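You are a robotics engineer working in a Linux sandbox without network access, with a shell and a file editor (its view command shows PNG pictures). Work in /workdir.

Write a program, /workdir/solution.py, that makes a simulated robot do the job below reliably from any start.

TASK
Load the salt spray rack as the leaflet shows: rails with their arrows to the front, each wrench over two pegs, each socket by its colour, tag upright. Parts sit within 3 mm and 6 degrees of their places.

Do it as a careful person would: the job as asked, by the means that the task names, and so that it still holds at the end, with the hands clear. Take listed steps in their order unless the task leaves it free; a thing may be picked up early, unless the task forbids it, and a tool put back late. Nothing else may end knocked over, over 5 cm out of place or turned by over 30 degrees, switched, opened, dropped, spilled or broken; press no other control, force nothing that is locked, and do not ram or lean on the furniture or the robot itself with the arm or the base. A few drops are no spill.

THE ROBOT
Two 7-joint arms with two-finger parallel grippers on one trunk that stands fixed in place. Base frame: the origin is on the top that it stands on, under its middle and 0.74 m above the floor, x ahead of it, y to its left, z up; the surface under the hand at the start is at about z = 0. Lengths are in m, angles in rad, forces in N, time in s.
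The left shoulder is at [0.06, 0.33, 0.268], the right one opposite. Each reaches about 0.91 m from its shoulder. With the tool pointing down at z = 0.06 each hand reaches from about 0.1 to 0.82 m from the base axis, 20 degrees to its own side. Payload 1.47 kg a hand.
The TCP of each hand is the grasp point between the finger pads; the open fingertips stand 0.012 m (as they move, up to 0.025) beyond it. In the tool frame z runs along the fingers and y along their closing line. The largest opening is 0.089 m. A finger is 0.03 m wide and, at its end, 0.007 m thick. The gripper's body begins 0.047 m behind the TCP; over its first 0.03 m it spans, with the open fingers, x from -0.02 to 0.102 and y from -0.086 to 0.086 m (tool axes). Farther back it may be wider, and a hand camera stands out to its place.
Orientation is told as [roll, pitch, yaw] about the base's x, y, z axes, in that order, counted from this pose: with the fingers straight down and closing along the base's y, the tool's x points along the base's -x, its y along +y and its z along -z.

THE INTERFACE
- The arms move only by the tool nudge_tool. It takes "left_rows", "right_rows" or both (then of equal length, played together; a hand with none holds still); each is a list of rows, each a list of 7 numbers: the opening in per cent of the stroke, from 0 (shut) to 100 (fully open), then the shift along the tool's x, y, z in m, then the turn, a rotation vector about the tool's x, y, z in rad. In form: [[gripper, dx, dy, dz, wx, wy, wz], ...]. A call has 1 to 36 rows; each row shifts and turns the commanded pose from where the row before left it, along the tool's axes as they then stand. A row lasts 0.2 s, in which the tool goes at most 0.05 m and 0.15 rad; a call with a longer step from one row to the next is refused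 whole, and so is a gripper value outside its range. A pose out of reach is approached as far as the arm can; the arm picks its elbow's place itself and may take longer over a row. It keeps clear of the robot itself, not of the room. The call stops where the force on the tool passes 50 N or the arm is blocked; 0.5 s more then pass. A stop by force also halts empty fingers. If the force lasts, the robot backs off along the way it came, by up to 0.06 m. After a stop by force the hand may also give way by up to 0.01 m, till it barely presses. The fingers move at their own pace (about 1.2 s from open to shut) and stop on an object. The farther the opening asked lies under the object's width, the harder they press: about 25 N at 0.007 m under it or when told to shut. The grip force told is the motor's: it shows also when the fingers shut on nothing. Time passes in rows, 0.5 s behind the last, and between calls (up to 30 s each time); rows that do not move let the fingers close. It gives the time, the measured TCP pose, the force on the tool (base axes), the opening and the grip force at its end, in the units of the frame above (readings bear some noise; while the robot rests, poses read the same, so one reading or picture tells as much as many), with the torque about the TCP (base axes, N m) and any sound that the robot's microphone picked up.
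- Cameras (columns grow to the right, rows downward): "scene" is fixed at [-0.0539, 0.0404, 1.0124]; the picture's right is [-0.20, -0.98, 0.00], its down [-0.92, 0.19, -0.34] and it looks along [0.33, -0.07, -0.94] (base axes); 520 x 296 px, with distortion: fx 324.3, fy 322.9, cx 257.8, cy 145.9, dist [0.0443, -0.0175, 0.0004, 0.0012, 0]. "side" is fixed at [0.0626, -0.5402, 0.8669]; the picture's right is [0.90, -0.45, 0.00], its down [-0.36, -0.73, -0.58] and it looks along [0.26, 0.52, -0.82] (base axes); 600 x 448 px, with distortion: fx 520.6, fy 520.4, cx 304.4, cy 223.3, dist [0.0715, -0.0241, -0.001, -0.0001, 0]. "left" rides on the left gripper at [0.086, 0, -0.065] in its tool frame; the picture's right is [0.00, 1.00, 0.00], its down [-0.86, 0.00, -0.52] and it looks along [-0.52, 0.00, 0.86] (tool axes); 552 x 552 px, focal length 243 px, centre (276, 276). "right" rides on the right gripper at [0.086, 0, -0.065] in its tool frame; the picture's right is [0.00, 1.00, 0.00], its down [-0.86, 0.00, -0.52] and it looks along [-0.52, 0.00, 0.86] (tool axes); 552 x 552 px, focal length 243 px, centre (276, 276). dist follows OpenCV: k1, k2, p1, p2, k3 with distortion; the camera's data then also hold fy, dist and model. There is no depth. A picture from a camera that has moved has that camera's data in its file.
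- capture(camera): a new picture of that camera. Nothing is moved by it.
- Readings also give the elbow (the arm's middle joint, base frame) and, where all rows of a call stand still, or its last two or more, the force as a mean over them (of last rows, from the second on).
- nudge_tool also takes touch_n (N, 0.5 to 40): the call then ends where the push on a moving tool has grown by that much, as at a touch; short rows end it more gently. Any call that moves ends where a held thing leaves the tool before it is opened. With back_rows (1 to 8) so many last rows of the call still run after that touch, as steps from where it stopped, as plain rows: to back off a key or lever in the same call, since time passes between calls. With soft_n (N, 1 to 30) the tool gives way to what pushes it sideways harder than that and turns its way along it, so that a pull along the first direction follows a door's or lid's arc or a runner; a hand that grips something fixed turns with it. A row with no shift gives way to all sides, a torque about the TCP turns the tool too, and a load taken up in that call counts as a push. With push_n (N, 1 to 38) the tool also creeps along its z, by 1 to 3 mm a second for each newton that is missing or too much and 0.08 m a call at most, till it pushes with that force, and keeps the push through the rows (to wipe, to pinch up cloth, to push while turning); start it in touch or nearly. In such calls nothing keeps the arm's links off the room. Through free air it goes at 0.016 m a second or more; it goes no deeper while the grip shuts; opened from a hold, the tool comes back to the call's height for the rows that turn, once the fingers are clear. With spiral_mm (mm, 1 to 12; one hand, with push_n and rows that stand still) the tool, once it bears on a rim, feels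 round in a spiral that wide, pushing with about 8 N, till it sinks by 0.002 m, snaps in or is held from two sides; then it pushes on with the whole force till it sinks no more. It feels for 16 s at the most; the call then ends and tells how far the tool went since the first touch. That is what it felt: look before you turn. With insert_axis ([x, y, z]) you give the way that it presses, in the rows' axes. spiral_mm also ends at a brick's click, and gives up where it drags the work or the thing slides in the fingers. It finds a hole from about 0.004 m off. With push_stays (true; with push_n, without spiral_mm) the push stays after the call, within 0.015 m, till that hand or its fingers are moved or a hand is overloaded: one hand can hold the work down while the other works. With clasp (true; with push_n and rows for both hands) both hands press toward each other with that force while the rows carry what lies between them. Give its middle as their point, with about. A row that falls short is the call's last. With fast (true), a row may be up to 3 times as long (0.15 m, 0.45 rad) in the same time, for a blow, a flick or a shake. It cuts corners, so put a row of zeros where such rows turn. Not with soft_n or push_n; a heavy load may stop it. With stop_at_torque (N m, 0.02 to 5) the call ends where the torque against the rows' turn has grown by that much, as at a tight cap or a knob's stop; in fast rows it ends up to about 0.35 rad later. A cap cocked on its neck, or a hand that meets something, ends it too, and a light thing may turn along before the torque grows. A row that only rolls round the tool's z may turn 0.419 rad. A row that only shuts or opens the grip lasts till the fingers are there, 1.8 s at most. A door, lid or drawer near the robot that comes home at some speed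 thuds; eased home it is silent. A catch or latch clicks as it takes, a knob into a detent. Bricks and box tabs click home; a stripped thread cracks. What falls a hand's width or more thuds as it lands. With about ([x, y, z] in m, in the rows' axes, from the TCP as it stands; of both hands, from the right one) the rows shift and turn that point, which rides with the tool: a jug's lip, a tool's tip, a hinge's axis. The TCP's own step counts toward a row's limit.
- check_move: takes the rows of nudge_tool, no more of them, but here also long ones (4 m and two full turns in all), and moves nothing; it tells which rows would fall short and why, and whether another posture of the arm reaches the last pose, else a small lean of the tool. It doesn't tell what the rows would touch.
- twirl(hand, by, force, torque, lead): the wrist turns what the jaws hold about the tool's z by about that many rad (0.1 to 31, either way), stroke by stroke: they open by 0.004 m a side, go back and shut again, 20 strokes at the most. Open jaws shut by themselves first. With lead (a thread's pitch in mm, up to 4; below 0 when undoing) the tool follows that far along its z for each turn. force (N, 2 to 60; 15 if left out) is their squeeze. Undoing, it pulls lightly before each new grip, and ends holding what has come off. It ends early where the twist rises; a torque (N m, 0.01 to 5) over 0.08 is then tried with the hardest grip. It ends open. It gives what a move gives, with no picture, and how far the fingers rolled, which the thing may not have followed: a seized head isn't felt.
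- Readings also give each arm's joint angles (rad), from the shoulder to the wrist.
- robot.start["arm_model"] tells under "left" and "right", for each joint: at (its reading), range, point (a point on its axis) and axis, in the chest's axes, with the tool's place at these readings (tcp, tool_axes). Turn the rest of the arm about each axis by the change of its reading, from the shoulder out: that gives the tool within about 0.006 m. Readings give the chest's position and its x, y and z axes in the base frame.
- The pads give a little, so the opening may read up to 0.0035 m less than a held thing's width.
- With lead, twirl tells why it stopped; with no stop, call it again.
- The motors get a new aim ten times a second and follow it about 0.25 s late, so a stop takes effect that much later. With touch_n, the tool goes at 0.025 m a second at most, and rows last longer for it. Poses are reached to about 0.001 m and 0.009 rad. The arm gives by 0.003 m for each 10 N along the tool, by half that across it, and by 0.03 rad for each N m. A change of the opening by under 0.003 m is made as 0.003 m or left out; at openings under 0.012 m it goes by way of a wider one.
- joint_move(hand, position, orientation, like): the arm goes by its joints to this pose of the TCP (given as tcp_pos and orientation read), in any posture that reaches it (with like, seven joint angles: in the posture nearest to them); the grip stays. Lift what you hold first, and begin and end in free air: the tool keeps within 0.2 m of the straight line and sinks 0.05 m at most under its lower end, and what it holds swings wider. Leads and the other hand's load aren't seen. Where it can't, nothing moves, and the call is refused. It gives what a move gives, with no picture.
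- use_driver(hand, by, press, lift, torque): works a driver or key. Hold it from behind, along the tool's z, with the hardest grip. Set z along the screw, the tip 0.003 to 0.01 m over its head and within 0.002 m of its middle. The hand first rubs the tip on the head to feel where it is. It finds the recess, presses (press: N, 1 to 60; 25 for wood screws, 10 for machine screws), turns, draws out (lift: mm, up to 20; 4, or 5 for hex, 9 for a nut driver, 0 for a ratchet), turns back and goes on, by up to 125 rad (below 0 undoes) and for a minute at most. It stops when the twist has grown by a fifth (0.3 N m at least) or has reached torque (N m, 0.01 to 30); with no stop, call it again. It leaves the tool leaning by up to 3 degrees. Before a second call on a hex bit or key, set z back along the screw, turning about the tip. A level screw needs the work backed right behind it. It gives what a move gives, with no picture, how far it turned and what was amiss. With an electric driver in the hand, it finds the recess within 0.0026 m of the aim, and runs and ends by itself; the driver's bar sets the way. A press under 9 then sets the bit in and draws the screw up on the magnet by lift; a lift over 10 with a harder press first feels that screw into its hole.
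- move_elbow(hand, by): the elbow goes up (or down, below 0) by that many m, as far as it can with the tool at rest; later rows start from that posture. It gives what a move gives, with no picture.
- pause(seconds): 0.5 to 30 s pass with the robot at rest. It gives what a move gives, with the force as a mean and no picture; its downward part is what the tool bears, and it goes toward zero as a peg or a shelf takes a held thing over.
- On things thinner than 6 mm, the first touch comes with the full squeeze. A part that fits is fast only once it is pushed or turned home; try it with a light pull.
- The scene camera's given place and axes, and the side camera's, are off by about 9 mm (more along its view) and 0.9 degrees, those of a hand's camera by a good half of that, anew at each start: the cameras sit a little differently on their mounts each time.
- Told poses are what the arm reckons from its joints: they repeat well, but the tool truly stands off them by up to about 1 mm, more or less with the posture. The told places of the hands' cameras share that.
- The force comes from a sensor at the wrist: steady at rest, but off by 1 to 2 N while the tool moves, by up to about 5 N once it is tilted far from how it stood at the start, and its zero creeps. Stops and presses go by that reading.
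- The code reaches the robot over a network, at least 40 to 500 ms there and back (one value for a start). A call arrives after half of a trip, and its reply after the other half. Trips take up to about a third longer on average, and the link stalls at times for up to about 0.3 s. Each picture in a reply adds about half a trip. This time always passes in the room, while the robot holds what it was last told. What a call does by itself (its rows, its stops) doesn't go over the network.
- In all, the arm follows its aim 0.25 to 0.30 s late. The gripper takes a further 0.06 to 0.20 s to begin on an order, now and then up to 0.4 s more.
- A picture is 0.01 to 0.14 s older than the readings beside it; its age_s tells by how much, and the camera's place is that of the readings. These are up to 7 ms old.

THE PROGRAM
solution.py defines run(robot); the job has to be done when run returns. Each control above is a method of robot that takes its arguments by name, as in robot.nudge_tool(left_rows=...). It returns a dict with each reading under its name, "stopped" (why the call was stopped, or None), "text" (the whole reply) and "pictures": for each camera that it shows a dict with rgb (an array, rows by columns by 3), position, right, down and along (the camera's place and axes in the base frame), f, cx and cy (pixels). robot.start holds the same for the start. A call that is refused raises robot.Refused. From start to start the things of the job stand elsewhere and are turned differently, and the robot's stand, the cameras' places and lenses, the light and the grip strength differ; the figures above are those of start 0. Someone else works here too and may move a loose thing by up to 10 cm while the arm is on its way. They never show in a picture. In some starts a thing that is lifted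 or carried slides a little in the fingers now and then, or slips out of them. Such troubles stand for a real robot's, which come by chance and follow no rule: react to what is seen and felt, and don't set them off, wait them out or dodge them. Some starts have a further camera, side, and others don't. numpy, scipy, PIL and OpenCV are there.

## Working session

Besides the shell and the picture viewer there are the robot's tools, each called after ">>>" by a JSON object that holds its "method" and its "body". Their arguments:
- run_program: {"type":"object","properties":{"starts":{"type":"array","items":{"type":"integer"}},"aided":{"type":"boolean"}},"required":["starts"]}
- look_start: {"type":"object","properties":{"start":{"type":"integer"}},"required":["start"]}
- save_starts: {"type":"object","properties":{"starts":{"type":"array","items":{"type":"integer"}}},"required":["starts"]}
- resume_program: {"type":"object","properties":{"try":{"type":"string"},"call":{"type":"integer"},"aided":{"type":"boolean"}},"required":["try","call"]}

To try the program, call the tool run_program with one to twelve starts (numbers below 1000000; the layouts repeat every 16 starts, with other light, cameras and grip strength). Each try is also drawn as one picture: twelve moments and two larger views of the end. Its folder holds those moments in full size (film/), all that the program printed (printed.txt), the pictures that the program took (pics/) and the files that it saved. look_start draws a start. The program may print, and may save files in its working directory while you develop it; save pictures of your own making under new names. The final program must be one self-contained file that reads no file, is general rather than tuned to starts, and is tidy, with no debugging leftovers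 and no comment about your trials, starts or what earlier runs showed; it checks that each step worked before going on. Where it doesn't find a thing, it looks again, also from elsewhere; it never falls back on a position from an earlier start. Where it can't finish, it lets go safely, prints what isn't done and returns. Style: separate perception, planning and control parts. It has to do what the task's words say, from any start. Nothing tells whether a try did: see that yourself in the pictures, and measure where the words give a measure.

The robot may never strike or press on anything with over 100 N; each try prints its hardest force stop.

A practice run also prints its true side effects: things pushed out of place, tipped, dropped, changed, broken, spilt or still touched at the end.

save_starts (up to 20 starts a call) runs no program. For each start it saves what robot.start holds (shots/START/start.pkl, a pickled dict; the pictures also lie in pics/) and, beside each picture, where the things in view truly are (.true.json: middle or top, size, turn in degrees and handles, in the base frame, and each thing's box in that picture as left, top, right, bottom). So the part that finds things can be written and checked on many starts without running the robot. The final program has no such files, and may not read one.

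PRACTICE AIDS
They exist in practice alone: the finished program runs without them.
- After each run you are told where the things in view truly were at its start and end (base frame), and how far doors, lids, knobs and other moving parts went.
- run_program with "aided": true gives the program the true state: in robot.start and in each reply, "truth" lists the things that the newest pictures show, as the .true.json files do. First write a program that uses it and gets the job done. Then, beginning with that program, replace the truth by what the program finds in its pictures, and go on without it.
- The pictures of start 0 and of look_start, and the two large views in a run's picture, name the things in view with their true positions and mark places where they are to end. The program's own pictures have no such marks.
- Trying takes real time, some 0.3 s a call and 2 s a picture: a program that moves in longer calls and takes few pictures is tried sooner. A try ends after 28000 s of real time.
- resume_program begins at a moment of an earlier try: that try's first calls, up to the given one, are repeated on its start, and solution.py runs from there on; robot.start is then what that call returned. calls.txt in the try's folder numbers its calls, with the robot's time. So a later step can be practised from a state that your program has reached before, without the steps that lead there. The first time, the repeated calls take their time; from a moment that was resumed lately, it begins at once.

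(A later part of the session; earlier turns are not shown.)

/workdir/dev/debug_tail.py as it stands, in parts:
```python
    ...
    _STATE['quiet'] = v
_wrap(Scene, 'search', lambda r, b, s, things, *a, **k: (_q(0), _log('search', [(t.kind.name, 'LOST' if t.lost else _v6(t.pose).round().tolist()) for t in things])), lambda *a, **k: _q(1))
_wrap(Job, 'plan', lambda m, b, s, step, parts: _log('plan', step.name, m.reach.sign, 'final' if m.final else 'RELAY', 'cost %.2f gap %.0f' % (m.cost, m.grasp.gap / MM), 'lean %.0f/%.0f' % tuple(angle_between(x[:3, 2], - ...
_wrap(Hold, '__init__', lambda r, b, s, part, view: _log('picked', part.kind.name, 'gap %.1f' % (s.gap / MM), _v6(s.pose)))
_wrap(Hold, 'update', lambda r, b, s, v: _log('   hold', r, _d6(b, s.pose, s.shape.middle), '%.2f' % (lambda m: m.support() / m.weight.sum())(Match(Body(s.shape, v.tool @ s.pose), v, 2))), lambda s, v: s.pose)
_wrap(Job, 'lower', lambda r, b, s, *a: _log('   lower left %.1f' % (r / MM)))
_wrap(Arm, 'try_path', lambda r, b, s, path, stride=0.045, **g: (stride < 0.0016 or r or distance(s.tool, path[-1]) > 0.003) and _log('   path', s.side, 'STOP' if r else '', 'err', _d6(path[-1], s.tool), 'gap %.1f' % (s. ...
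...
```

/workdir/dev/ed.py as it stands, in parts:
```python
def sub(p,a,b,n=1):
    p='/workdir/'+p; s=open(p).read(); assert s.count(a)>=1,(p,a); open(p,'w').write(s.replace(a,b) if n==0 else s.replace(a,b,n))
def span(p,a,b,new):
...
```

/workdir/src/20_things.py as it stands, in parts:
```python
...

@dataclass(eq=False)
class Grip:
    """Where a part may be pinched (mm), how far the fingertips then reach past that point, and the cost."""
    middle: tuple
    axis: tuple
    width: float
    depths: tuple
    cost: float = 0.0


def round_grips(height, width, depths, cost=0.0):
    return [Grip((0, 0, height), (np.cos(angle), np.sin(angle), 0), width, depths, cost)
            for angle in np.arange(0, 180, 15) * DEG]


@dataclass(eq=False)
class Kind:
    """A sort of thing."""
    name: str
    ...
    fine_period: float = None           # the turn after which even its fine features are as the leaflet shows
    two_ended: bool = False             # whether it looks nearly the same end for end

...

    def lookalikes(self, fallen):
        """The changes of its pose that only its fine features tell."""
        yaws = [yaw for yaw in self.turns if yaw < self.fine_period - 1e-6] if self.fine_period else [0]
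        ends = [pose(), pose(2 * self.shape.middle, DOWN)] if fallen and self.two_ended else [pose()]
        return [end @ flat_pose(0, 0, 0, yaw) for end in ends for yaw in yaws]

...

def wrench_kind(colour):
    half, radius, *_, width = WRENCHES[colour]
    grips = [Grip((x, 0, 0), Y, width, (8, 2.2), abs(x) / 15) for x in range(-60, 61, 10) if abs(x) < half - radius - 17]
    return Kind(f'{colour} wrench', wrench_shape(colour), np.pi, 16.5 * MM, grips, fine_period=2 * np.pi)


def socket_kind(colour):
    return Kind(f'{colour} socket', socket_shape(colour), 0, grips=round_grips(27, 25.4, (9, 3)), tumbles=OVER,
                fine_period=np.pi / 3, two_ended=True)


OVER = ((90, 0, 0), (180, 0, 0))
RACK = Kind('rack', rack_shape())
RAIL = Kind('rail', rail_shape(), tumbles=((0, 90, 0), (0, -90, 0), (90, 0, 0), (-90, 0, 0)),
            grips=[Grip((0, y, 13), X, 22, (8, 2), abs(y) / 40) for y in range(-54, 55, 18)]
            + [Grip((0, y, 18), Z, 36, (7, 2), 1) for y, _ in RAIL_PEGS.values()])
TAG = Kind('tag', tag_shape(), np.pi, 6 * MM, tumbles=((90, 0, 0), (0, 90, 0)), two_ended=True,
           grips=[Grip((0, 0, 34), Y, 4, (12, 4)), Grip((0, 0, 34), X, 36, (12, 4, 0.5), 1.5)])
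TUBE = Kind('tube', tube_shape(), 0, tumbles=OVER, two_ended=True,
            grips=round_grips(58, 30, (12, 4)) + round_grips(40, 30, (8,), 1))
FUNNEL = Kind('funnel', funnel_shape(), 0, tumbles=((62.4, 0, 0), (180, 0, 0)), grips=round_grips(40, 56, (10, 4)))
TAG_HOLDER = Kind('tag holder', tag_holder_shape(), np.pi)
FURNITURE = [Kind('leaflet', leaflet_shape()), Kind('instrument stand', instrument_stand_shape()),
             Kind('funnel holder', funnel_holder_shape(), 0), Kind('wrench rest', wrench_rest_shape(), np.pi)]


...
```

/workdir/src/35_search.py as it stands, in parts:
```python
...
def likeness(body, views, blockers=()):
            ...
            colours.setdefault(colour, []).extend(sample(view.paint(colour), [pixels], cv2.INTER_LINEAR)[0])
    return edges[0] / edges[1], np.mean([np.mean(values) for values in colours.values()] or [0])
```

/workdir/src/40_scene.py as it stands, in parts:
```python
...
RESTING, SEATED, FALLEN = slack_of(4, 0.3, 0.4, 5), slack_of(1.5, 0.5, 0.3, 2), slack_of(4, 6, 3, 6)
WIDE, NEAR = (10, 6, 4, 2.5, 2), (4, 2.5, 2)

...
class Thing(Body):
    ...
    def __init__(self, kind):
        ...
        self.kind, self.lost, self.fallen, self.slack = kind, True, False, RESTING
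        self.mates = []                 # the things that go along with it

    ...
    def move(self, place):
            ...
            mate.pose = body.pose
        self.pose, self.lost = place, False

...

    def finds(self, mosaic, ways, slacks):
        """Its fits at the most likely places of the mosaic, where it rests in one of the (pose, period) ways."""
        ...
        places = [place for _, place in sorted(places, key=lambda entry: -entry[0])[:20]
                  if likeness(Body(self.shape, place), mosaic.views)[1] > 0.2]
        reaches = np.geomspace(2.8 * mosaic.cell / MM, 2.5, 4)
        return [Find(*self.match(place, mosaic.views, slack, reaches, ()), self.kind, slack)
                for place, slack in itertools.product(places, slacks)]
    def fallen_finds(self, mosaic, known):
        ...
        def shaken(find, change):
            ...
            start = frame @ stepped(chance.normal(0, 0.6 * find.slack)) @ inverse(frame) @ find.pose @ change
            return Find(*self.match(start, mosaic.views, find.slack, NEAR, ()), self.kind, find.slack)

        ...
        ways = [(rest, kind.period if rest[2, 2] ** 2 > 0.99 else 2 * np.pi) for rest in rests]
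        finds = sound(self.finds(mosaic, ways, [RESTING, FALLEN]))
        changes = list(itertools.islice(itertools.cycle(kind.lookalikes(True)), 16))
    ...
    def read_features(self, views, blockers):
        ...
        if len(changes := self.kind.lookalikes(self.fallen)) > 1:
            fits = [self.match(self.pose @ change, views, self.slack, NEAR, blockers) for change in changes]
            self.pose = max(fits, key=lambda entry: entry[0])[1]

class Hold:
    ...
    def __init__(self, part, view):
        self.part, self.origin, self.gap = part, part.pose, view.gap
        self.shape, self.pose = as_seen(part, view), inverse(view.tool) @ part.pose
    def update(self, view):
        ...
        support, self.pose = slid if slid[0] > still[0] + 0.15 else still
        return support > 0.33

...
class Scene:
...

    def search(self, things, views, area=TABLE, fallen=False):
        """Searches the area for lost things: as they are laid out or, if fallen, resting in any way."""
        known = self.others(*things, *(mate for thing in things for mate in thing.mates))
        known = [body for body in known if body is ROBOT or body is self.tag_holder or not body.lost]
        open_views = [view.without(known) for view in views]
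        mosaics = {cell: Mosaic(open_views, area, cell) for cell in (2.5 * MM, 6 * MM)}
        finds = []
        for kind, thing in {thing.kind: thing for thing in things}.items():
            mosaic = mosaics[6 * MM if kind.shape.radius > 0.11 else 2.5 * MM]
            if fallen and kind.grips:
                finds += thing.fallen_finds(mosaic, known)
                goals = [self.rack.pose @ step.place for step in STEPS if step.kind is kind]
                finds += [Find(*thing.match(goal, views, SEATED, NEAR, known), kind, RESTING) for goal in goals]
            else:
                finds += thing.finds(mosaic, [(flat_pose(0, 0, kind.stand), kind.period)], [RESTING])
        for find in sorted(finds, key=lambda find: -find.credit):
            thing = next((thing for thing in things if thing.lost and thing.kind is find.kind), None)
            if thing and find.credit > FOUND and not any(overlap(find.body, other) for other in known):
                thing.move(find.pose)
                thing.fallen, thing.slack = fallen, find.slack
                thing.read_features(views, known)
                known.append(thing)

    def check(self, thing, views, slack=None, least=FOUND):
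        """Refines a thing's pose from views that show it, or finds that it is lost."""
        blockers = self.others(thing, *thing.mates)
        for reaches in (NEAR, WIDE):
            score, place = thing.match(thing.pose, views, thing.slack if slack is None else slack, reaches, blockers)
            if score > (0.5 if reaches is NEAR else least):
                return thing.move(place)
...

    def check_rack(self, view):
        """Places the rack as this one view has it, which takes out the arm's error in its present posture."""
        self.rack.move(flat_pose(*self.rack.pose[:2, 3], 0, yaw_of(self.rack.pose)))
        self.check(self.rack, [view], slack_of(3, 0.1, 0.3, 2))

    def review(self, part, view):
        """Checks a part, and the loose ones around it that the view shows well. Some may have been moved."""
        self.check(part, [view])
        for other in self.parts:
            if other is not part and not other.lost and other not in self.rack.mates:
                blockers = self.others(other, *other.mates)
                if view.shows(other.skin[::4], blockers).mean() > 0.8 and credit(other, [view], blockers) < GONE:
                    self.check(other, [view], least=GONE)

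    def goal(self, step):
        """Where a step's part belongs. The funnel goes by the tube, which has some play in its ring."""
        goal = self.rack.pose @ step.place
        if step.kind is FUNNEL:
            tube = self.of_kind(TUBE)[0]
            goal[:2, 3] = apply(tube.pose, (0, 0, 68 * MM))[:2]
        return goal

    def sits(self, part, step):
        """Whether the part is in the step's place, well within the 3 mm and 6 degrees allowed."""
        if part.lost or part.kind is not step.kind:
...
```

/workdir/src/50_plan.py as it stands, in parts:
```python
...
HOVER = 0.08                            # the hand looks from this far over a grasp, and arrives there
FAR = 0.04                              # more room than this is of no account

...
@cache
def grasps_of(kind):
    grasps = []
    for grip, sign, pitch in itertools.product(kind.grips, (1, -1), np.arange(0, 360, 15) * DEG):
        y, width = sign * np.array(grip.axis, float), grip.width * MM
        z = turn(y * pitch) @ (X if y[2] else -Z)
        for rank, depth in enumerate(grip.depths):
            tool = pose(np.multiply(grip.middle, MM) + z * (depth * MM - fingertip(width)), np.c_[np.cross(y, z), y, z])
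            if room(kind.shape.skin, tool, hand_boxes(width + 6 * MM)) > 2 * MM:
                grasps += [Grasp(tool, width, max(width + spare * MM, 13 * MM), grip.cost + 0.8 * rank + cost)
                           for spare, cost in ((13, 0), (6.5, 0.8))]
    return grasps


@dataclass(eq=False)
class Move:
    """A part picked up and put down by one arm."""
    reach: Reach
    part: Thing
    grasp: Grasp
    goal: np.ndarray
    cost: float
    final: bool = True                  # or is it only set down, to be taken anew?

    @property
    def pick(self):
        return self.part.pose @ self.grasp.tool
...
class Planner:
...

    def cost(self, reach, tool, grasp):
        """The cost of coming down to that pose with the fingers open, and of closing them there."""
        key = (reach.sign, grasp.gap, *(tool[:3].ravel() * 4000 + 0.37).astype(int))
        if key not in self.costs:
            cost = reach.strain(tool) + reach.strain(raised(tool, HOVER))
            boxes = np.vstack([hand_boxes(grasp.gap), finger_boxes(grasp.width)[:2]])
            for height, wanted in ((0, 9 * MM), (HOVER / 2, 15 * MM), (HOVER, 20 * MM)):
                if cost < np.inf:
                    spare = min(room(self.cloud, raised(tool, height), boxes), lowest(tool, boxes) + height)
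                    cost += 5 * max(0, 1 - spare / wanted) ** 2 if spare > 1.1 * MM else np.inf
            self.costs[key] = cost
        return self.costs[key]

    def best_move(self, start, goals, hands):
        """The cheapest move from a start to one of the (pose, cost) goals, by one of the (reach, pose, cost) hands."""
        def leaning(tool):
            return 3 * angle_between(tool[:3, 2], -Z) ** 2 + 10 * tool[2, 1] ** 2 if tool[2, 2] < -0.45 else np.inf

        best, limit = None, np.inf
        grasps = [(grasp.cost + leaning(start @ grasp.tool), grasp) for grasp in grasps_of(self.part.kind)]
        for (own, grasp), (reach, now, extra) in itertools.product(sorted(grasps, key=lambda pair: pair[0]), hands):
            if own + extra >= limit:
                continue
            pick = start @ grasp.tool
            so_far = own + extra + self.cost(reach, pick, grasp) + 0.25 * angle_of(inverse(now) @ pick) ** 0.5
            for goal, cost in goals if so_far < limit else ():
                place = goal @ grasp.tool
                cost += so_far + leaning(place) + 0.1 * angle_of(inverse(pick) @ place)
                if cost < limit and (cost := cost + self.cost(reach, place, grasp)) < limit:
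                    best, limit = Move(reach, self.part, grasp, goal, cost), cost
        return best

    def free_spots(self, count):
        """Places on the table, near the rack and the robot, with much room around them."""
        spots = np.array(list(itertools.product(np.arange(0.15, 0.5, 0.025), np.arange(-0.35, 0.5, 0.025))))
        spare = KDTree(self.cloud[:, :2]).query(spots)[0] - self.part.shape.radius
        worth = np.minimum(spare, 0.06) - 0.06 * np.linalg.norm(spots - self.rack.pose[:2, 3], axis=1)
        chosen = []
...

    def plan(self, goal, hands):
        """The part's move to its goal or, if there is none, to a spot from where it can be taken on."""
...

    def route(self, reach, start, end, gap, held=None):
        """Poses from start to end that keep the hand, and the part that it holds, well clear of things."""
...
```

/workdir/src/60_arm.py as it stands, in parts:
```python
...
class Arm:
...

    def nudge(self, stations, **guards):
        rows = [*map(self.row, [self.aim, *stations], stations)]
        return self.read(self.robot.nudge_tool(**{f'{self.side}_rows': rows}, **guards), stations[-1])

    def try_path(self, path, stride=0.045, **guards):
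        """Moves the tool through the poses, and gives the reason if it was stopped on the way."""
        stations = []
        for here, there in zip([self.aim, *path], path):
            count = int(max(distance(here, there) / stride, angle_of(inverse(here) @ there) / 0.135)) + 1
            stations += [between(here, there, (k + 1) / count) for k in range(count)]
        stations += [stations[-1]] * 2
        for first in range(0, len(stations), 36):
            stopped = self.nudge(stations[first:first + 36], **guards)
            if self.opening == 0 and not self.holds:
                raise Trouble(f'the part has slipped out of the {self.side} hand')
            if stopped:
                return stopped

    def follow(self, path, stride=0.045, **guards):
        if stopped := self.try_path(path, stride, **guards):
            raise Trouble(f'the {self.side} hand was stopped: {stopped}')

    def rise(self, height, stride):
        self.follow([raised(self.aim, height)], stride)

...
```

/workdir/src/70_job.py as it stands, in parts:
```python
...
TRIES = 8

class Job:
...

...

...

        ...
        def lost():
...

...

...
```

```bash
cd /workdir && cp -r src src_v2 && cat > dev/e1.py <<'E'
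from ed import *
T='src/20_things.py'
span(T,'@dataclass(eq=False)\nclass Grip','@dataclass(eq=False)\nclass Kind','''@dataclass(eq=False)
class Grip:
    """Where a part may be pinched, in mm: how far past that point the fingertips reach, and how far
    it may lie off the middle of the pads."""
    middle: tuple
    axis: tuple
    width: float
    depths: tuple
    cost: float = 0.0
    offsets: tuple = (0,)


def round_grips(height, width, depths, cost=0.0, offsets=(0, -9, 9)):
    return [Grip((0, 0, height), (np.cos(angle), np.sin(angle), 0), width, depths, cost, offsets)
            for angle in np.arange(0, 180, 15) * DEG]


''')
sub(T,'''    two_ended: bool = False             # whether''','''    guises: tuple = (0,)                # the turns about z (degrees) that only fine features tell apart
    two_ended: bool = False             # whether''')
sub(T,'''        yaws = [yaw for yaw in self.turns if yaw < self.fine_period - 1e-6] if self.fine_period else [0]
''','')
sub(T,'flat_pose(0, 0, 0, yaw) for end in ends for yaw in yaws]','flat_pose(0, 0, 0, yaw * DEG) for end in ends for yaw in self.guises]')
sub(T,'''    def lookalikes(self''','''    def as_shown(self, yaw):
        """Whether that turn leaves even its fine features as the leaflet shows them."""
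        return not self.fine_period or np.cos(2 * np.pi * yaw / self.fine_period) > 0.99

    def lookalikes(self''')
span(T,'def wrench_kind','TAG_HOLDER =','''def wrench_kind(colour):
    half, radius, *_, width = WRENCHES[colour]
    grips = [Grip((x, 0, 0), Y, width, (8, 2.2), abs(x) / 15) for x in range(-60, 61, 10) if abs(x) < half - radius - 17]
    return Kind(f'{colour} wrench', wrench_shape(colour), np.pi, 16.5 * MM, grips, fine_period=2 * np.pi, guises=(0, 180))


def socket_kind(colour):
    return Kind(f'{colour} socket', socket_shape(colour), 0, grips=round_grips(27, 25.4, (9, 3)), tumbles=OVER,
                fine_period=np.pi / 3, guises=(0, 15, 30, 45), two_ended=True)


OVER = ((90, 0, 0), (180, 0, 0))
RACK = Kind('rack', rack_shape())
RAIL = Kind('rail', rail_shape(), tumbles=((0, 90, 0), (0, -90, 0)), guises=(0, 180),
            grips=[Grip((0, y, 13), X, 22, (8, 2), abs(y) / 40) for y in range(-54, 55, 18)]
            + [Grip((0, y, 31), Y, 2 * radius, (4, 1), 3, (-12, -6, 0, 6, 12))
               for y, radius in (RAIL_PEGS['black'], RAIL_PEGS['gold'])])
TAG = Kind('tag', tag_shape(), np.pi, 6 * MM, tumbles=((90, 0, 0), (0, 90, 0)), two_ended=True,
           grips=[Grip((0, 0, 34), Y, 4, (12, 4)), Grip((0, 0, 34), X, 36, (12, 4, 0.5), 1.5),
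                  Grip((0, 0, 28), X, 36, (0.5,), 3, (-14.5, 14.5))])
TUBE = Kind('tube', tube_shape(), 0, tumbles=OVER, two_ended=True,
            grips=round_grips(58, 30, (12, 4)) + round_grips(40, 30, (8, 4), 1))
FUNNEL = Kind('funnel', funnel_shape(), 0, tumbles=((62.4, 0, 0), (180, 0, 0)),
              grips=round_grips(40, 56, (10, 4)) + round_grips(7, 22, (5, 2), 2, (0, -11, 11)))
''')

S='src/35_search.py'
sub(S,"return edges[0] / edges[1], np.mean([np.mean(values) for values in colours.values()] or [0])",
"""weights = [min(len(values), 25) for values in colours.values()]
    return edges[0] / edges[1], np.dot([np.mean(values) for values in colours.values()], weights) / max(sum(weights), 1)""")

S='src/40_scene.py'
sub(S,"""        self.mates = []                 # the things""","""        self.home = self.pose           # where it was last seen at rest
        self.mates = []                 # the things""")
sub(S,"self.pose, self.lost = place, False","self.pose, self.home, self.lost = place, place, False")
sub(S,"def finds(self, mosaic, ways, slacks):","def finds(self, mosaic, ways, slacks, blockers=()):")
sub(S,"if likeness(Body(self.shape, place), mosaic.views)[1] > 0.2]","if likeness(Body(self.shape, place), mosaic.views, blockers)[1] > 0.2]")
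sub(S,"slack, reaches, ()), self.kind, slack)","slack, reaches, blockers), self.kind, slack)")
sub(S,"find.slack, NEAR, ()), self.kind","find.slack, NEAR, known), self.kind")
sub(S,"self.finds(mosaic, ways, [RESTING, FALLEN])","self.finds(mosaic, ways, [RESTING, FALLEN], known)")
sub(S,"""            fits = [self.match(self.pose @ change, views, self.slack, NEAR, blockers) for change in changes]
            self.pose = max(fits, key=lambda entry: entry[0])[1]""","""            fits = [self.match(self.pose @ change, views, self.slack, NEAR, blockers) for change in changes]
            self.move(max(fits, key=lambda entry: entry[0])[1])""")
sub(S,"self.part, self.origin, self.gap = part, part.pose, view.gap","self.part, self.gap = part, view.gap")
sub(S,"""        return support > 0.33""","""        self.part.pose = view.tool @ self.pose
        return support > 0.33""")
span(S,"    def search(self","    def check(self",'''    def search(self, things, views, area=TABLE, fallen=False):
        """Searches the area for lost things: as they are laid out or, if fallen, resting in any way."""
        @cache
        def mosaic_of(cell, colour):
            masked = [body for body in known if colour is None or colour in body.shape.paint]
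            return Mosaic([view.without(masked) for view in views], area, cell)

        known = self.others(*things, *(mate for thing in things for mate in thing.mates))
        known = [body for body in known if body is ROBOT or body is self.tag_holder or not body.lost]
        finds = []
        for kind, thing in {thing.kind: thing for thing in things}.items():
            vivid = fallen and kind.shape.colour in VIVID
            mosaic = mosaic_of(6 * MM if kind.shape.radius > 0.11 else 2.5 * MM, kind.shape.colour if vivid else None)
            if fallen and kind.grips:
                likely = [(self.goal(step), SEATED) for step in STEPS if step.kind is kind and not self.rack.lost]
                likely += [(other.home, RESTING) for other in things if other.kind is kind]
                finds += [Find(*thing.match(place, views, slack, NEAR, known), kind, RESTING) for place, slack in likely]
                finds += thing.fallen_finds(mosaic, known)
            else:
                finds += thing.finds(mosaic, [(flat_pose(0, 0, kind.stand), kind.period)], [RESTING])
        for find in sorted(finds, key=lambda find: -find.credit):
            thing = next((thing for thing in things if thing.lost and thing.kind is find.kind), None)
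            if thing and find.credit > FOUND and not any(overlap(find.body, other) for other in known):
                thing.move(find.pose)
                thing.fallen, thing.slack = fallen, find.slack
                thing.read_features(views, known)
                known.append(thing)

''')
span(S,"    def check_rack(self","    def goal(self",'''    def check_rack(self, view):
        """Places the rack as this one view has it, which takes out the arm's error in its present posture."""
        self.rack.move(flat_pose(*self.rack.pose[:2, 3], 0, yaw_of(self.rack.pose)))
        self.check(self.rack, [view], slack_of(3, 0.1, 0.3, 2), GONE)

    def check_seat(self, part, views):
        """Checks a part that should be in its place, also against the chance that it has stuck higher up."""
        blockers = self.others(part)
        self.check(part, views, SEATED)
        stuck, _ = part.match(raised(part.pose, 5 * MM), views, FALLEN, WIDE, blockers)
        part.lost |= stuck > credit(part, views, blockers) + 0.06

    def review(self, views):
        """Checks the loose parts that the views show well: they may have been moved or knocked over."""
        for part in self.loose_parts():
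            blockers = self.others(part, *part.mates)
            showing = [view for view in views if view.shows(part.skin[::4], blockers).mean() > 0.8]
            if showing and credit(part, showing, blockers) < FOUND:
                self.check(part, showing, least=GONE if len(showing) == 1 else FOUND)

    def loose_parts(self):
        return [part for part in self.parts if not part.lost and part not in self.rack.mates]

''')
sub(S,"WIDE, NEAR = (10","VIVID = ('blue', 'gold', 'orange')      # paints that no other one is taken for\nWIDE, NEAR = (10")

P='src/50_plan.py'
span(P,"@cache\ndef grasps_of","@dataclass(eq=False)\nclass Move",'''@cache
def grasps_of(kind):
    grasps = []
    for grip, sign, pitch in itertools.product(kind.grips, (1, -1), np.arange(0, 360, 15) * DEG):
        y, width = sign * np.array(grip.axis, float), grip.width * MM
        z = turn(y * pitch) @ -Z
        centred = pose(np.multiply(grip.middle, MM), np.c_[np.cross(y, z), y, z])
        for (rank, depth), offset in itertools.product(enumerate(grip.depths), grip.offsets):
            tool = centred @ pose((offset * MM, 0, depth * MM - fingertip(width)))
            if room(kind.shape.skin[::2], tool, hand_boxes(width + 6 * MM)) > 2 * MM:
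                cost = grip.cost + 0.8 * rank + abs(offset) / 10
                grasps += [Grasp(tool, width, max(width + spare * MM, 13 * MM), cost + extra)
                           for spare, extra in ((13, 0), (6.5, 0.8))]
    return grasps


def awkwardness(tools):
    """The cost of each pose's lean; most of all, the fingers should close along a level line."""
    lean, slant = np.arccos(np.clip(-tools[..., 2, 2], -1, 1)), np.abs(tools[..., 2, 1])
    return np.where((lean < 63 * DEG) & (slant < 0.6), 3 * lean ** 2 + 10 * slant ** 2, np.inf)


''')
span(P,"    def cost(self, reach","    def free_spots",'''    def cost(self, reach, tool, grasp):
        """The cost of coming down to that pose with the fingers open, and of closing them there."""
        key = (reach.sign, grasp.gap, *(tool[:3].ravel() * 4000 + 0.37).astype(int))
        if key not in self.costs:
            boxes = np.vstack([hand_boxes(grasp.gap), finger_boxes(grasp.width)[:2]])
            floor = lowest(tool, boxes)
            cost = reach.strain(tool) + reach.strain(raised(tool, HOVER)) if floor > TIGHT else np.inf
            for height, wanted in ((0, 9 * MM), (HOVER / 2, 15 * MM), (HOVER, 20 * MM)):
                if cost < np.inf:
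                    spare = min(room(self.cloud, raised(tool, height), boxes), floor + height)
                    cost += 5 * max(0, 1 - spare / wanted) ** 2 if spare > TIGHT else np.inf
            self.costs[key] = cost
        return self.costs[key]

    def best_move(self, start, goals, hands):
        """The cheapest move from a start to one of the (pose, cost) goals, by one of the (reach, pose, cost) hands."""
        if not goals:
            return None
        best, limit, grasps = None, np.inf, grasps_of(self.part.kind)
        tools, (ends, end_costs) = np.array([grasp.tool for grasp in grasps]), map(np.array, zip(*goals))
        bounds = ((awkwardness(start @ tools) + [grasp.cost for grasp in grasps])[:, None]
                  + awkwardness(ends @ tools[:, None]) + end_costs)
        for index, (reach, now, extra) in itertools.product(np.argsort(bounds.min(1)), hands):
            if bounds[index].min() >= limit:
                break
            grasp, pick = grasps[index], start @ tools[index]
            so_far = extra + self.cost(reach, pick, grasp) + 0.25 * angle_of(inverse(now) @ pick) ** 0.5
            for end in np.argsort(bounds[index]):
                if (cost := so_far + bounds[index, end]) >= limit:
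                    break
                place = ends[end] @ grasp.tool
                cost += self.cost(reach, place, grasp) + 0.1 * angle_of(inverse(pick) @ place)
                if cost < limit:
                    best, limit = Move(reach, self.part, grasp, ends[end], cost), cost
        return best

''')
span(P,"    def plan(self, goal","    def route(",'''    def stops(self):
        """Poses in which the part can be set down for a while."""
        kind = self.part.kind
        return [flat_pose(*spot, 0, yaw) @ rest for spot in self.free_spots(3) for rest in kind.rests([0])
                for yaw in np.arange(8 if kind.period or abs(rest[2, 2]) < 0.99 else 1) * np.pi / 4]

    def set_down(self, stops, hands):
        if move := self.best_move(self.part.pose, stops, hands):
            move.final = False
        return move

    def aside(self, hands):
        """A move that takes the part out of the way."""
        return self.set_down([(stop, angle_between(stop[:3, 2], Z)) for stop in self.stops()], hands)

    def plan(self, goal, hands):
        """The part's move to its goal or, if there is none, to a spot from where it can be taken on."""
        kind = self.part.kind
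        goals = [(goal @ flat_pose(0, 0, 0, yaw), 0 if kind.as_shown(yaw) else 3) for yaw in kind.turns]
        if move := self.best_move(self.part.pose, goals, hands):
            return move
        for _ in range(2 if self.aside(hands) else 0):
            goals = [(stop, onward.cost) for stop in self.stops() if (onward := self.best_move(stop, goals, hands))]
            if move := self.set_down(goals, hands):
                return move

''')
sub(P,"FAR = 0.04                              # more room than this is of no account","TIGHT, FAR = 1.1 * MM, 0.04             # the least room that the hand needs, and the most that counts")
s=open('/workdir/'+P).read()
s+='''

def next_move(scene, step, parts, hands):
    """The best move for one of the step's parts. Loose parts that are in the way are moved aside first."""
    def aside(body, margin):
        gaps = {other: body.shape.clearance(apply(inverse(body.pose), other.skin)).min()
                for other in scene.loose_parts() if other.kind is not step.kind}
        moves = (Planner(scene, other).aside(hands) for other in sorted(gaps, key=gaps.get) if gaps[other] < margin)
        return next(filter(None, moves), None)

    goal = scene.goal(step)
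    if move := aside(Body(step.kind.shape, goal), 2 * MM):
        return move
    moves = [move for part in parts if (move := Planner(scene, part).plan(goal, hands))]
    return min(moves, key=lambda move: move.cost + 10 * (not move.final)) if moves else aside(parts[0], 0.06)
'''
open('/workdir/'+P,'w').write(s)

A='src/60_arm.py'
span(A,"    def nudge(self","    def follow(",'''    def nudge(self, stations, **guards):
        rows = [*map(self.row, [self.aim, *stations], stations)]
        reply = self.robot.nudge_tool(**{f'{self.side}_rows': rows}, **guards)
        return self.read(reply, None if 'push_n' in guards else stations[-1])

    def try_path(self, path, stride=0.045, **guards):
        """Moves the tool through the poses, and gives the reason if it was stopped on the way."""
        stations = []
        for here, there in zip([self.aim, *path], path):
            count = int(max(distance(here, there) / stride, angle_of(inverse(here) @ there) / 0.135)) + 1
            stations += [between(here, there, (k + 1) / count) for k in range(count)]
        stations += [stations[-1]] * 2
        for first in range(0, len(stations), 36):
            stopped = self.nudge(stations[first:first + 36], **guards)
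            if self.opening == 0 and not self.holds:
                raise Trouble(f'the part has slipped out of the {self.side} hand')
            if stopped:
                return stopped

    def feel_down(self):
        """Presses the held part down on the rim that it has met, and feels round until it goes in."""
        self.try_path([self.aim], push_n=8, spiral_mm=4, insert_axis=[*map(float, -self.aim[2, :3])])

''')

J='src/70_job.py'
sub(J,"TRIES = 8","TRIES = 14")
sub(J,"        self.hold = None                # the part in its hand\n","        self.hold = None                # the part in its hand\n        self.chance = np.random.default_rng(0)\n")
span(J,"    def find(self","    def feasible(",'''    def find(self, thing):
        """Searches for a lost thing: around its last place first, and then all over the table."""
        def search(views, area):
            scene.review(views)
            scene.search([other for other in (scene.rack, *scene.parts) if other.lost], views, area, fallen=True)

        scene, shift = self.scene, self.chance.uniform(-0.025, 0.025, 3)
        if thing.pose[2, 3] > -1:
            spot = thing.middle
            if self.arm.reach.polar(spot)[0] > 0.62:
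                self.use(min(self.arms, key=lambda arm: arm.reach.polar(spot)[0]))
            self.arm.opening = STROKE
            twist = np.copysign(1.9, self.arm.reach.posture(self.arm.tool)[1])
            if views := self.look_at(spot + shift, (0.18, 0.18, 0.18), (twist, 0, -twist)):
                search(views, around(spot, 0.22))
        if thing.lost:
            arms = sorted(self.arms, key=lambda arm: arm is not self.arm)
            search([view for arm in arms for view in self.survey(arm, shift)], TABLE)
        if thing.lost:
            raise Trouble(f'the {thing.kind.name} was not found')

    # ---- one part

    def plan(self, step, parts):
        hands = [(arm.reach, arm.tool, 0.4 * (arm is not self.arm)) for arm in self.arms]
        if move := next_move(self.scene, step, parts, hands):
            return move
        for part in parts:
            part.lost = True
        raise Trouble(f'no way was found to take the {step.name} to its place')

''')
span(J,"    def approach(self","    def pick(self",'''    def approach(self, step):
        """Brings a hand over the part to be moved next, and gives the move as planned on a look from there."""
        scene, seen = self.scene, None
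        for _ in range(10):
            parts = [part for part in scene.of_kind(step.kind) if part not in scene.rack.mates]
            for thing in (scene.rack, *parts, *scene.parts):
                if thing.lost and (thing is scene.rack or thing in parts or thing.pose[2, 3] > -1):
                    self.find(thing)
                    return None
            move = self.plan(step, [seen] if seen in parts else parts)
            hover = raised(move.pick, HOVER)
            if move.part is seen and distance(self.arm.tool, hover) < 0.012 and angle_of(inverse(hover) @ self.arm.tool) < 0.3:
                return move
            self.use(next(arm for arm in self.arms if arm.reach is move.reach))
            seen = None
            if self.feasible(move, Planner(scene, move.part)):
                self.arm.opening = move.grasp.gap
                self.travel(hover)
                view, seen = self.arm.look(), move.part
                scene.check(seen, [view])
                if not seen.lost:
                    seen.read_features([view], scene.others(seen))
                scene.review([view])
        raise Trouble(f'the {step.name} could not be approached')

''')
sub(J,'''        if arm.try_path([pick], 0.0015, touch_n=4):
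            arm.rise(0.5 * MM, 0.002)
''','''        grazing = lowest(pick, finger_boxes(move.grasp.width)) < 2 * MM
        if arm.try_path([raised(pick, -4 * MM * grazing)], 0.0015, touch_n=4):
            arm.rise(0.5 * MM, 0.002)
''')
sub(J,"part.mates, part.pose = [], place","part.mates, part.pose = [], place")
span(J,"    def put(self","    def let_go(",'''    def put(self, move, step):
        """Sets the held part on its goal, and tells whether it went all the way down."""
        arm, hold = self.arm, self.hold
        depth = step.depth if move.final else 0
        self.travel(raised(hold.tool_for(move.goal), HOVER))
        for _ in range(3):
            self.line_up(move, step, depth + 7 * MM)
            seat = hold.tool_for(move.goal)
            if self.lower(seat, depth + 5 * MM) > 2.5 * MM and move.final:
                arm.feel_down()
            left = arm.tool[2, 3] - seat[2, 3]
            if left < depth - 3 * MM or not move.final:
                return left < 2.5 * MM
            arm.rise(depth + 7 * MM - left, 0.004)
        raise Trouble(f'the {step.name} did not go onto its place')

''')
span(J,"    def confirm(self","    def load(",'''    def confirm(self, move):
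        """Looks whether the part has stayed where it was put."""
        arm, part, scene = self.arm, move.part, self.scene
        view = arm.look()
        part.pose, part.slack = move.goal, RESTING
        if move.final:
            scene.rack.mates.append(part)
            scene.check_rack(view)
        scene.check(part, [view], SEATED if move.final else RESTING)

    def do(self, step):
        if move := self.approach(step):
            self.pick(move)
            down = self.put(move, step)
            self.let_go(move.grasp.gap)
            if down:
                self.confirm(move)

    def recover(self):
        """Puts a part that the hand still holds back where it came from, and lifts the hand clear."""
        arm, hold = self.arm, self.hold
        if hold:
            with suppress(Trouble):
                if arm.holds:
                    arm.rise(0.03, 0.007)
                    self.travel(raised(hold.tool_for(hold.part.home), HOVER))
                    arm.follow([raised(hold.tool_for(hold.part.home), 0.02)], 0.005, touch_n=6)
            with suppress(Trouble):
                if arm.holds:
                    self.lower(raised(arm.aim, -arm.aim[2, 3]), arm.aim[2, 3])
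            with suppress(Trouble):
                self.let_go(hold.gap + 9 * MM)
        arm.try_path([raised(arm.aim, max(0.01, 0.14 - arm.aim[2, 3]))], 0.015)

    def inspect(self):
        """Looks the loaded rack over from three sides."""
        scene = self.scene
        views = self.look_at(scene.rack.middle, (0.2, 0.2, 0.2), (1.9, 0, -1.9))
        scene.check(scene.rack, views)
        for part in scene.parts:
            scene.check_seat(part, views)
        for rail in scene.of_kind(RAIL):
            if not rail.lost:
                rail.read_features(views, scene.others(rail))

''')
span(J,"    def let_go(self","    def confirm(",'''    def let_go(self, gap):
        """Opens the hand and lifts it off the part, which counts as lost until it is seen again."""
        arm, part = self.arm, self.hold.part
        part.pose, part.lost, self.hold = arm.tool @ self.hold.pose, True, None
        arm.open_to(gap)
        arm.rise(0.03, 0.008)
        arm.opening = STROKE
        arm.rise(HOVER - 0.03, 0.025)

''')
sub(J,'''            scene.rack.mates.append(part)
            scene.check_rack(view)
        scene.check(part, [view], SEATED if move.final else RESTING)
''','''            scene.rack.mates.append(part)
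            scene.check_rack(view)
        scene.check(part, [view], SEATED if move.final else RESTING)
        if part.kind is RAIL and not part.lost:
            part.read_features([view], scene.others(part))
''')
E
cd dev && python3 e1.py && cd .. && ./build.sh debug && cd dev && export OMP_NUM_THREADS=1 && cat > a.py <<'E'
from lib import *
for st in STEPS[1:3]+STEPS[-4:]:
    t=time.time(); print(st.name,len(grasps_of(st.kind)),'%.1f'%(time.time()-t))
E
python3 a.py; python3 pl.py 0 1 2 3 4 5 6 7 8 9 10 11 12 13 14
```

```text
1884 solution.py
right rail 1514 0.9
blue wrench 928 0.2
blue socket 6912 0.9
tag 672 0.1
tube 13104 2.5
funnel 8992 2.3
0 29s sis R c2.0 l15 g13 r10/14 tw1.4/0.2 h0.13/0.14 40 0.3
    gos R c1.2 l15 g13 r40/10 tw0.4/2.0 h0.13/0.14 40 0.1
    bls R c1.5 l16 g13 r25/14 tw1.2/2.1 h0.13/0.14 22 0.3
    tut L c2.1 l30 g13 r31/25 tw0.9/0.9 h0.17/0.26 14 0.0
    fuf L c1.9 l30 g13 r40/25 tw-0.0/1.1 h0.16/0.20 40 0.1
1 12s blw R c2.3 l15 g13 r11/20 tw0.3/2.4 h0.13/0.14 40 0.2
    gow R c3.1 l0 g13 r9/8 tw-2.4/-0.5 h0.14/0.14 40 0.2
    blw R c2.4 l15 g13 r7/6 tw0.2/-0.4 h0.13/0.14 40 0.0
    siw R c2.3 l15 g6 r17/8 tw0.5/-0.3 h0.14/0.14 40 0.0
    fuf L c1.8 l30 g13 r40/25 tw-0.3/-0.0 h0.16/0.20 40 0.0
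2 11s rir R c2.2 l15 g13 r14/8 tw-1.1/1.2 h0.13/0.13 40 0.1
    sis R c1.1 l15 g13 r19/14 tw0.7/0.0 h0.14/0.14 40 0.0
    fuf L c1.8 l30 g13 r40/25 tw-0.1/0.0 h0.15/0.20 40 0.0
3 16s blw R c1.5 l15 g13 r11/20 tw0.0/0.6 h0.13/0.14 40 0.0
    gow R c2.8 l14 g13 r6/7 tw0.3/-2.3 h0.14/0.14 40 0.2
    blw R c3.3 l15 g13 r7/6 tw-0.1/-2.4 h0.14/0.14 40 0.3
    siw R c3.8 l15 g6 r16/8 tw0.2/-2.5 h0.14/0.14 40 0.6
    sis R c1.9 l15 g13 r22/12 tw-1.8/-1.0 h0.14/0.14 40 0.6
    gos R c1.0 l15 g13 r29/12 tw0.6/0.4 h0.13/0.14 40 0.0
    tut L c0.8 l15 g13 r40/28 tw0.1/-0.1 h0.15/0.16 40 0.0
4 14s blw R c2.2 l15 g13 r11/20 tw-0.0/2.4 h0.13/0.14 40 0.2
    gow R c2.9 l15 g13 r6/7 tw0.3/2.3 h0.14/0.14 40 0.2
    blw R c3.1 l15 g13 r7/6 tw-0.2/2.2 h0.14/0.14 40 0.1
    siw R c3.1 l15 g6 r16/8 tw0.1/2.2 h0.14/0.14 40 0.1
    tut L c0.8 l15 g13 r23/28 tw0.5/0.7 h0.15/0.16 40 0.0
    fuf L c0.6 l15 g13 r40/27 tw0.4/0.7 h0.16/0.21 40 0.0
5 12s ler R c2.0 l15 g13 r14/8 tw-0.7/0.2 h0.34/0.13 40 0.1
    siw R c2.3 l15 g6 r16/8 tw0.1/-0.5 h0.14/0.14 40 0.0
    tut L c0.8 l15 g13 r40/28 tw-0.4/0.1 h0.15/0.16 40 0.1
    fuf L c0.6 l15 g13 r40/27 tw0.2/-0.1 h0.16/0.21 40 0.0
6 15s siw L c3.0 l15 g6 r17/8 tw1.1/-1.0 h0.14/0.14 40 0.2
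    sis L c0.9 l15 g13 r18/7 tw-0.1/-0.2 h0.14/0.14 40 0.0
    bls L c0.9 l15 g13 r40/12 tw-0.4/-0.4 h0.13/0.14 40 0.0
7 16s gow R c3.4 l15 g13 r8/7 tw-0.2/2.0 h0.13/0.14 40 0.1
    siw R c3.1 l15 g6 r17/8 tw-0.4/1.9 h0.14/0.14 40 0.1
    sis R c1.1 l15 g13 r15/14 tw1.0/0.5 h0.14/0.14 40 0.1
8 20s sis R c1.2 l15 g13 r9/9 tw-2.2/-0.8 h0.13/0.14 40 0.7
    gos R c0.9 l15 g13 r20/12 tw-0.1/0.4 h0.13/0.14 40 0.0
    tut L c2.1 l30 g13 r40/25 tw0.3/-1.0 h0.15/0.16 33 1.6
    fuf L c2.1 l30 g13 r24/25 tw-0.0/1.0 h0.16/0.20 40 0.1
9 16s blw R c2.1 l15 g13 r11/20 tw-0.2/-2.4 h0.13/0.14 40 0.3
    gow R c3.3 l15 g13 r6/7 tw0.1/-2.5 h0.14/0.14 40 0.5
    blw L c3.8 l1 g13 r10/7 tw1.2/-0.4 h0.32/0.14 37 0.6
    siw L c5.9 l1 g6 r16/8 tw1.2/-0.4 h0.14/0.14 40 2.4
    gos L c0.8 l15 g13 r33/12 tw0.3/-0.2 h0.13/0.14 40 0.0
    fuf L c2.0 l30 g13 r24/25 tw0.0/0.8 h0.16/0.20 40 0.0
10 15s sis L c2.2 l30 g13 r12/13 tw-0.2/-0.3 h0.13/0.13 40 0.0
    bls L c0.8 l15 g13 r21/12 tw-0.4/-0.5 h0.13/0.14 40 0.0
    gos L c2.1 l31 g13 r12/12 tw-0.4/-0.3 h0.13/0.13 40 0.0
    bls L c1.0 l15 g13 r24/12 tw-0.1/-0.3 h0.13/0.14 40 0.0
    fuf L c2.0 l30 g13 r39/25 tw-0.6/0.7 h0.16/0.20 40 0.0
11 14s sis R c1.6 l15 g13 r31/14 tw-1.8/-1.2 h0.13/0.14 40 0.3
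12 18s ler R c3.1 l0 g13 r14/11 tw0.5/0.2 h0.34/0.15 40 0.1
    gow R c2.5 l15 g13 r7/7 tw-0.1/-2.4 h0.13/0.14 40 0.3
    sis L c1.5 l15 g13 r13/14 tw0.1/-0.4 h0.13/0.14 40 0.0
    gos L c0.8 l16 g13 r15/12 tw-0.5/-0.3 h0.13/0.14 40 0.0
    bls L c0.7 l16 g13 r28/12 tw-0.5/-0.2 h0.13/0.14 40 0.0
    tut L c2.1 l30 g13 r40/25 tw-0.2/-0.8 h0.15/0.16 37 0.0
13 19s blw R c1.6 l15 g13 r11/20 tw0.4/0.9 h0.13/0.14 40 0.0
    gow R c2.2 l15 g13 r7/7 tw0.6/0.9 h0.14/0.14 40 0.0
    blw R c2.7 l15 g13 r7/6 tw0.2/1.0 h0.14/0.14 40 0.0
    siw R c2.7 l15 g6 r16/8 tw0.5/1.0 h0.14/0.14 40 0.1
    sis R c0.9 l15 g13 r18/14 tw-0.4/0.2 h0.14/0.14 40 0.1
    bls R c0.8 l16 g13 r28/12 tw-0.3/0.5 h0.13/0.14 40 0.0
    tut L c2.9 l30 g13 r40/25 tw0.4/0.0 h0.31/0.16 30 0.1
    fuf L c0.6 l15 g13 r18/27 tw-0.5/0.0 h0.16/0.21 40 0.0
14 18s blw R c2.0 l15 g13 r11/20 tw-0.3/-2.4 h0.13/0.14 40 0.2
    gow R c2.9 l15 g13 r7/7 tw-0.1/-2.5 h0.14/0.14 40 0.4
    sis L c1.0 l15 g13 r40/14 tw-0.0/-0.4 h0.13/0.14 40 0.0
    gos L c0.8 l16 g13 r23/12 tw-0.4/-0.3 h0.13/0.14 40 0.0
    bls L c0.8 l15 g13 r40/12 tw-0.0/-0.2 h0.13/0.14 40 0.0
    fuf L c0.6 l15 g13 r40/27 tw-1.0/0.1 h0.16/0.21 37 0.0
```

```bash
cd /workdir && grep -h " plan " runs/013_start[0256]/log.txt | grep -o "lean [0-9]*/[0-9]*" | awk '{split($2,a,"/"); print int((a[1]+5)/15)*15}' | sort | uniq -c; cat > dev/e2.py <<'E'
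from ed import *
D='dev/debug_tail.py'
sub(D,"_wrap(Job, 'plan', lambda m, b, s, step, parts: _log('plan', step.name,","_wrap(Job, 'plan', lambda m, b, s, step, parts: _log('plan', m.part.kind.name,")
sub(D,"_wrap(Job, 'lower',","_wrap(Arm, 'feel_down', lambda r, b, s: _log('   feel', _d6(b, s.tool)), lambda s: s.tool)\n_wrap(Job, 'lower',")
sub(D,"[(t.kind.name, 'LOST' if t.lost else _v6(t.pose).round().tolist()) for t in things]","[(t.kind.name, 'LOST' if t.lost else ((t.middle / MM).round().astype(int).tolist(), t.pose[:3, 2].round(2).tolist(), 'F' if t.slack is FALLEN else 'R', round(credit(t, a[0], s.others(t, *t.mates)), 2))) for t in things]")
E
cd dev && python3 e2.py && cd .. && cat > build.sh <<'E'
#!/bin/bash
# build.sh [debug [extra tails]]
cd /workdir; cat src/*.py > solution.py
if [ "$1" = debug ]; then cat dev/debug_tail.py >> solution.py; shift; for f in "$@"; do cat dev/$f >> solution.py; done; fi
python3 -c "exec(open('solution.py').read())" && wc -l solution.py
E
./build.sh debug
```

```text
     82 0
     24 15
      6 30
1885 solution.py
```

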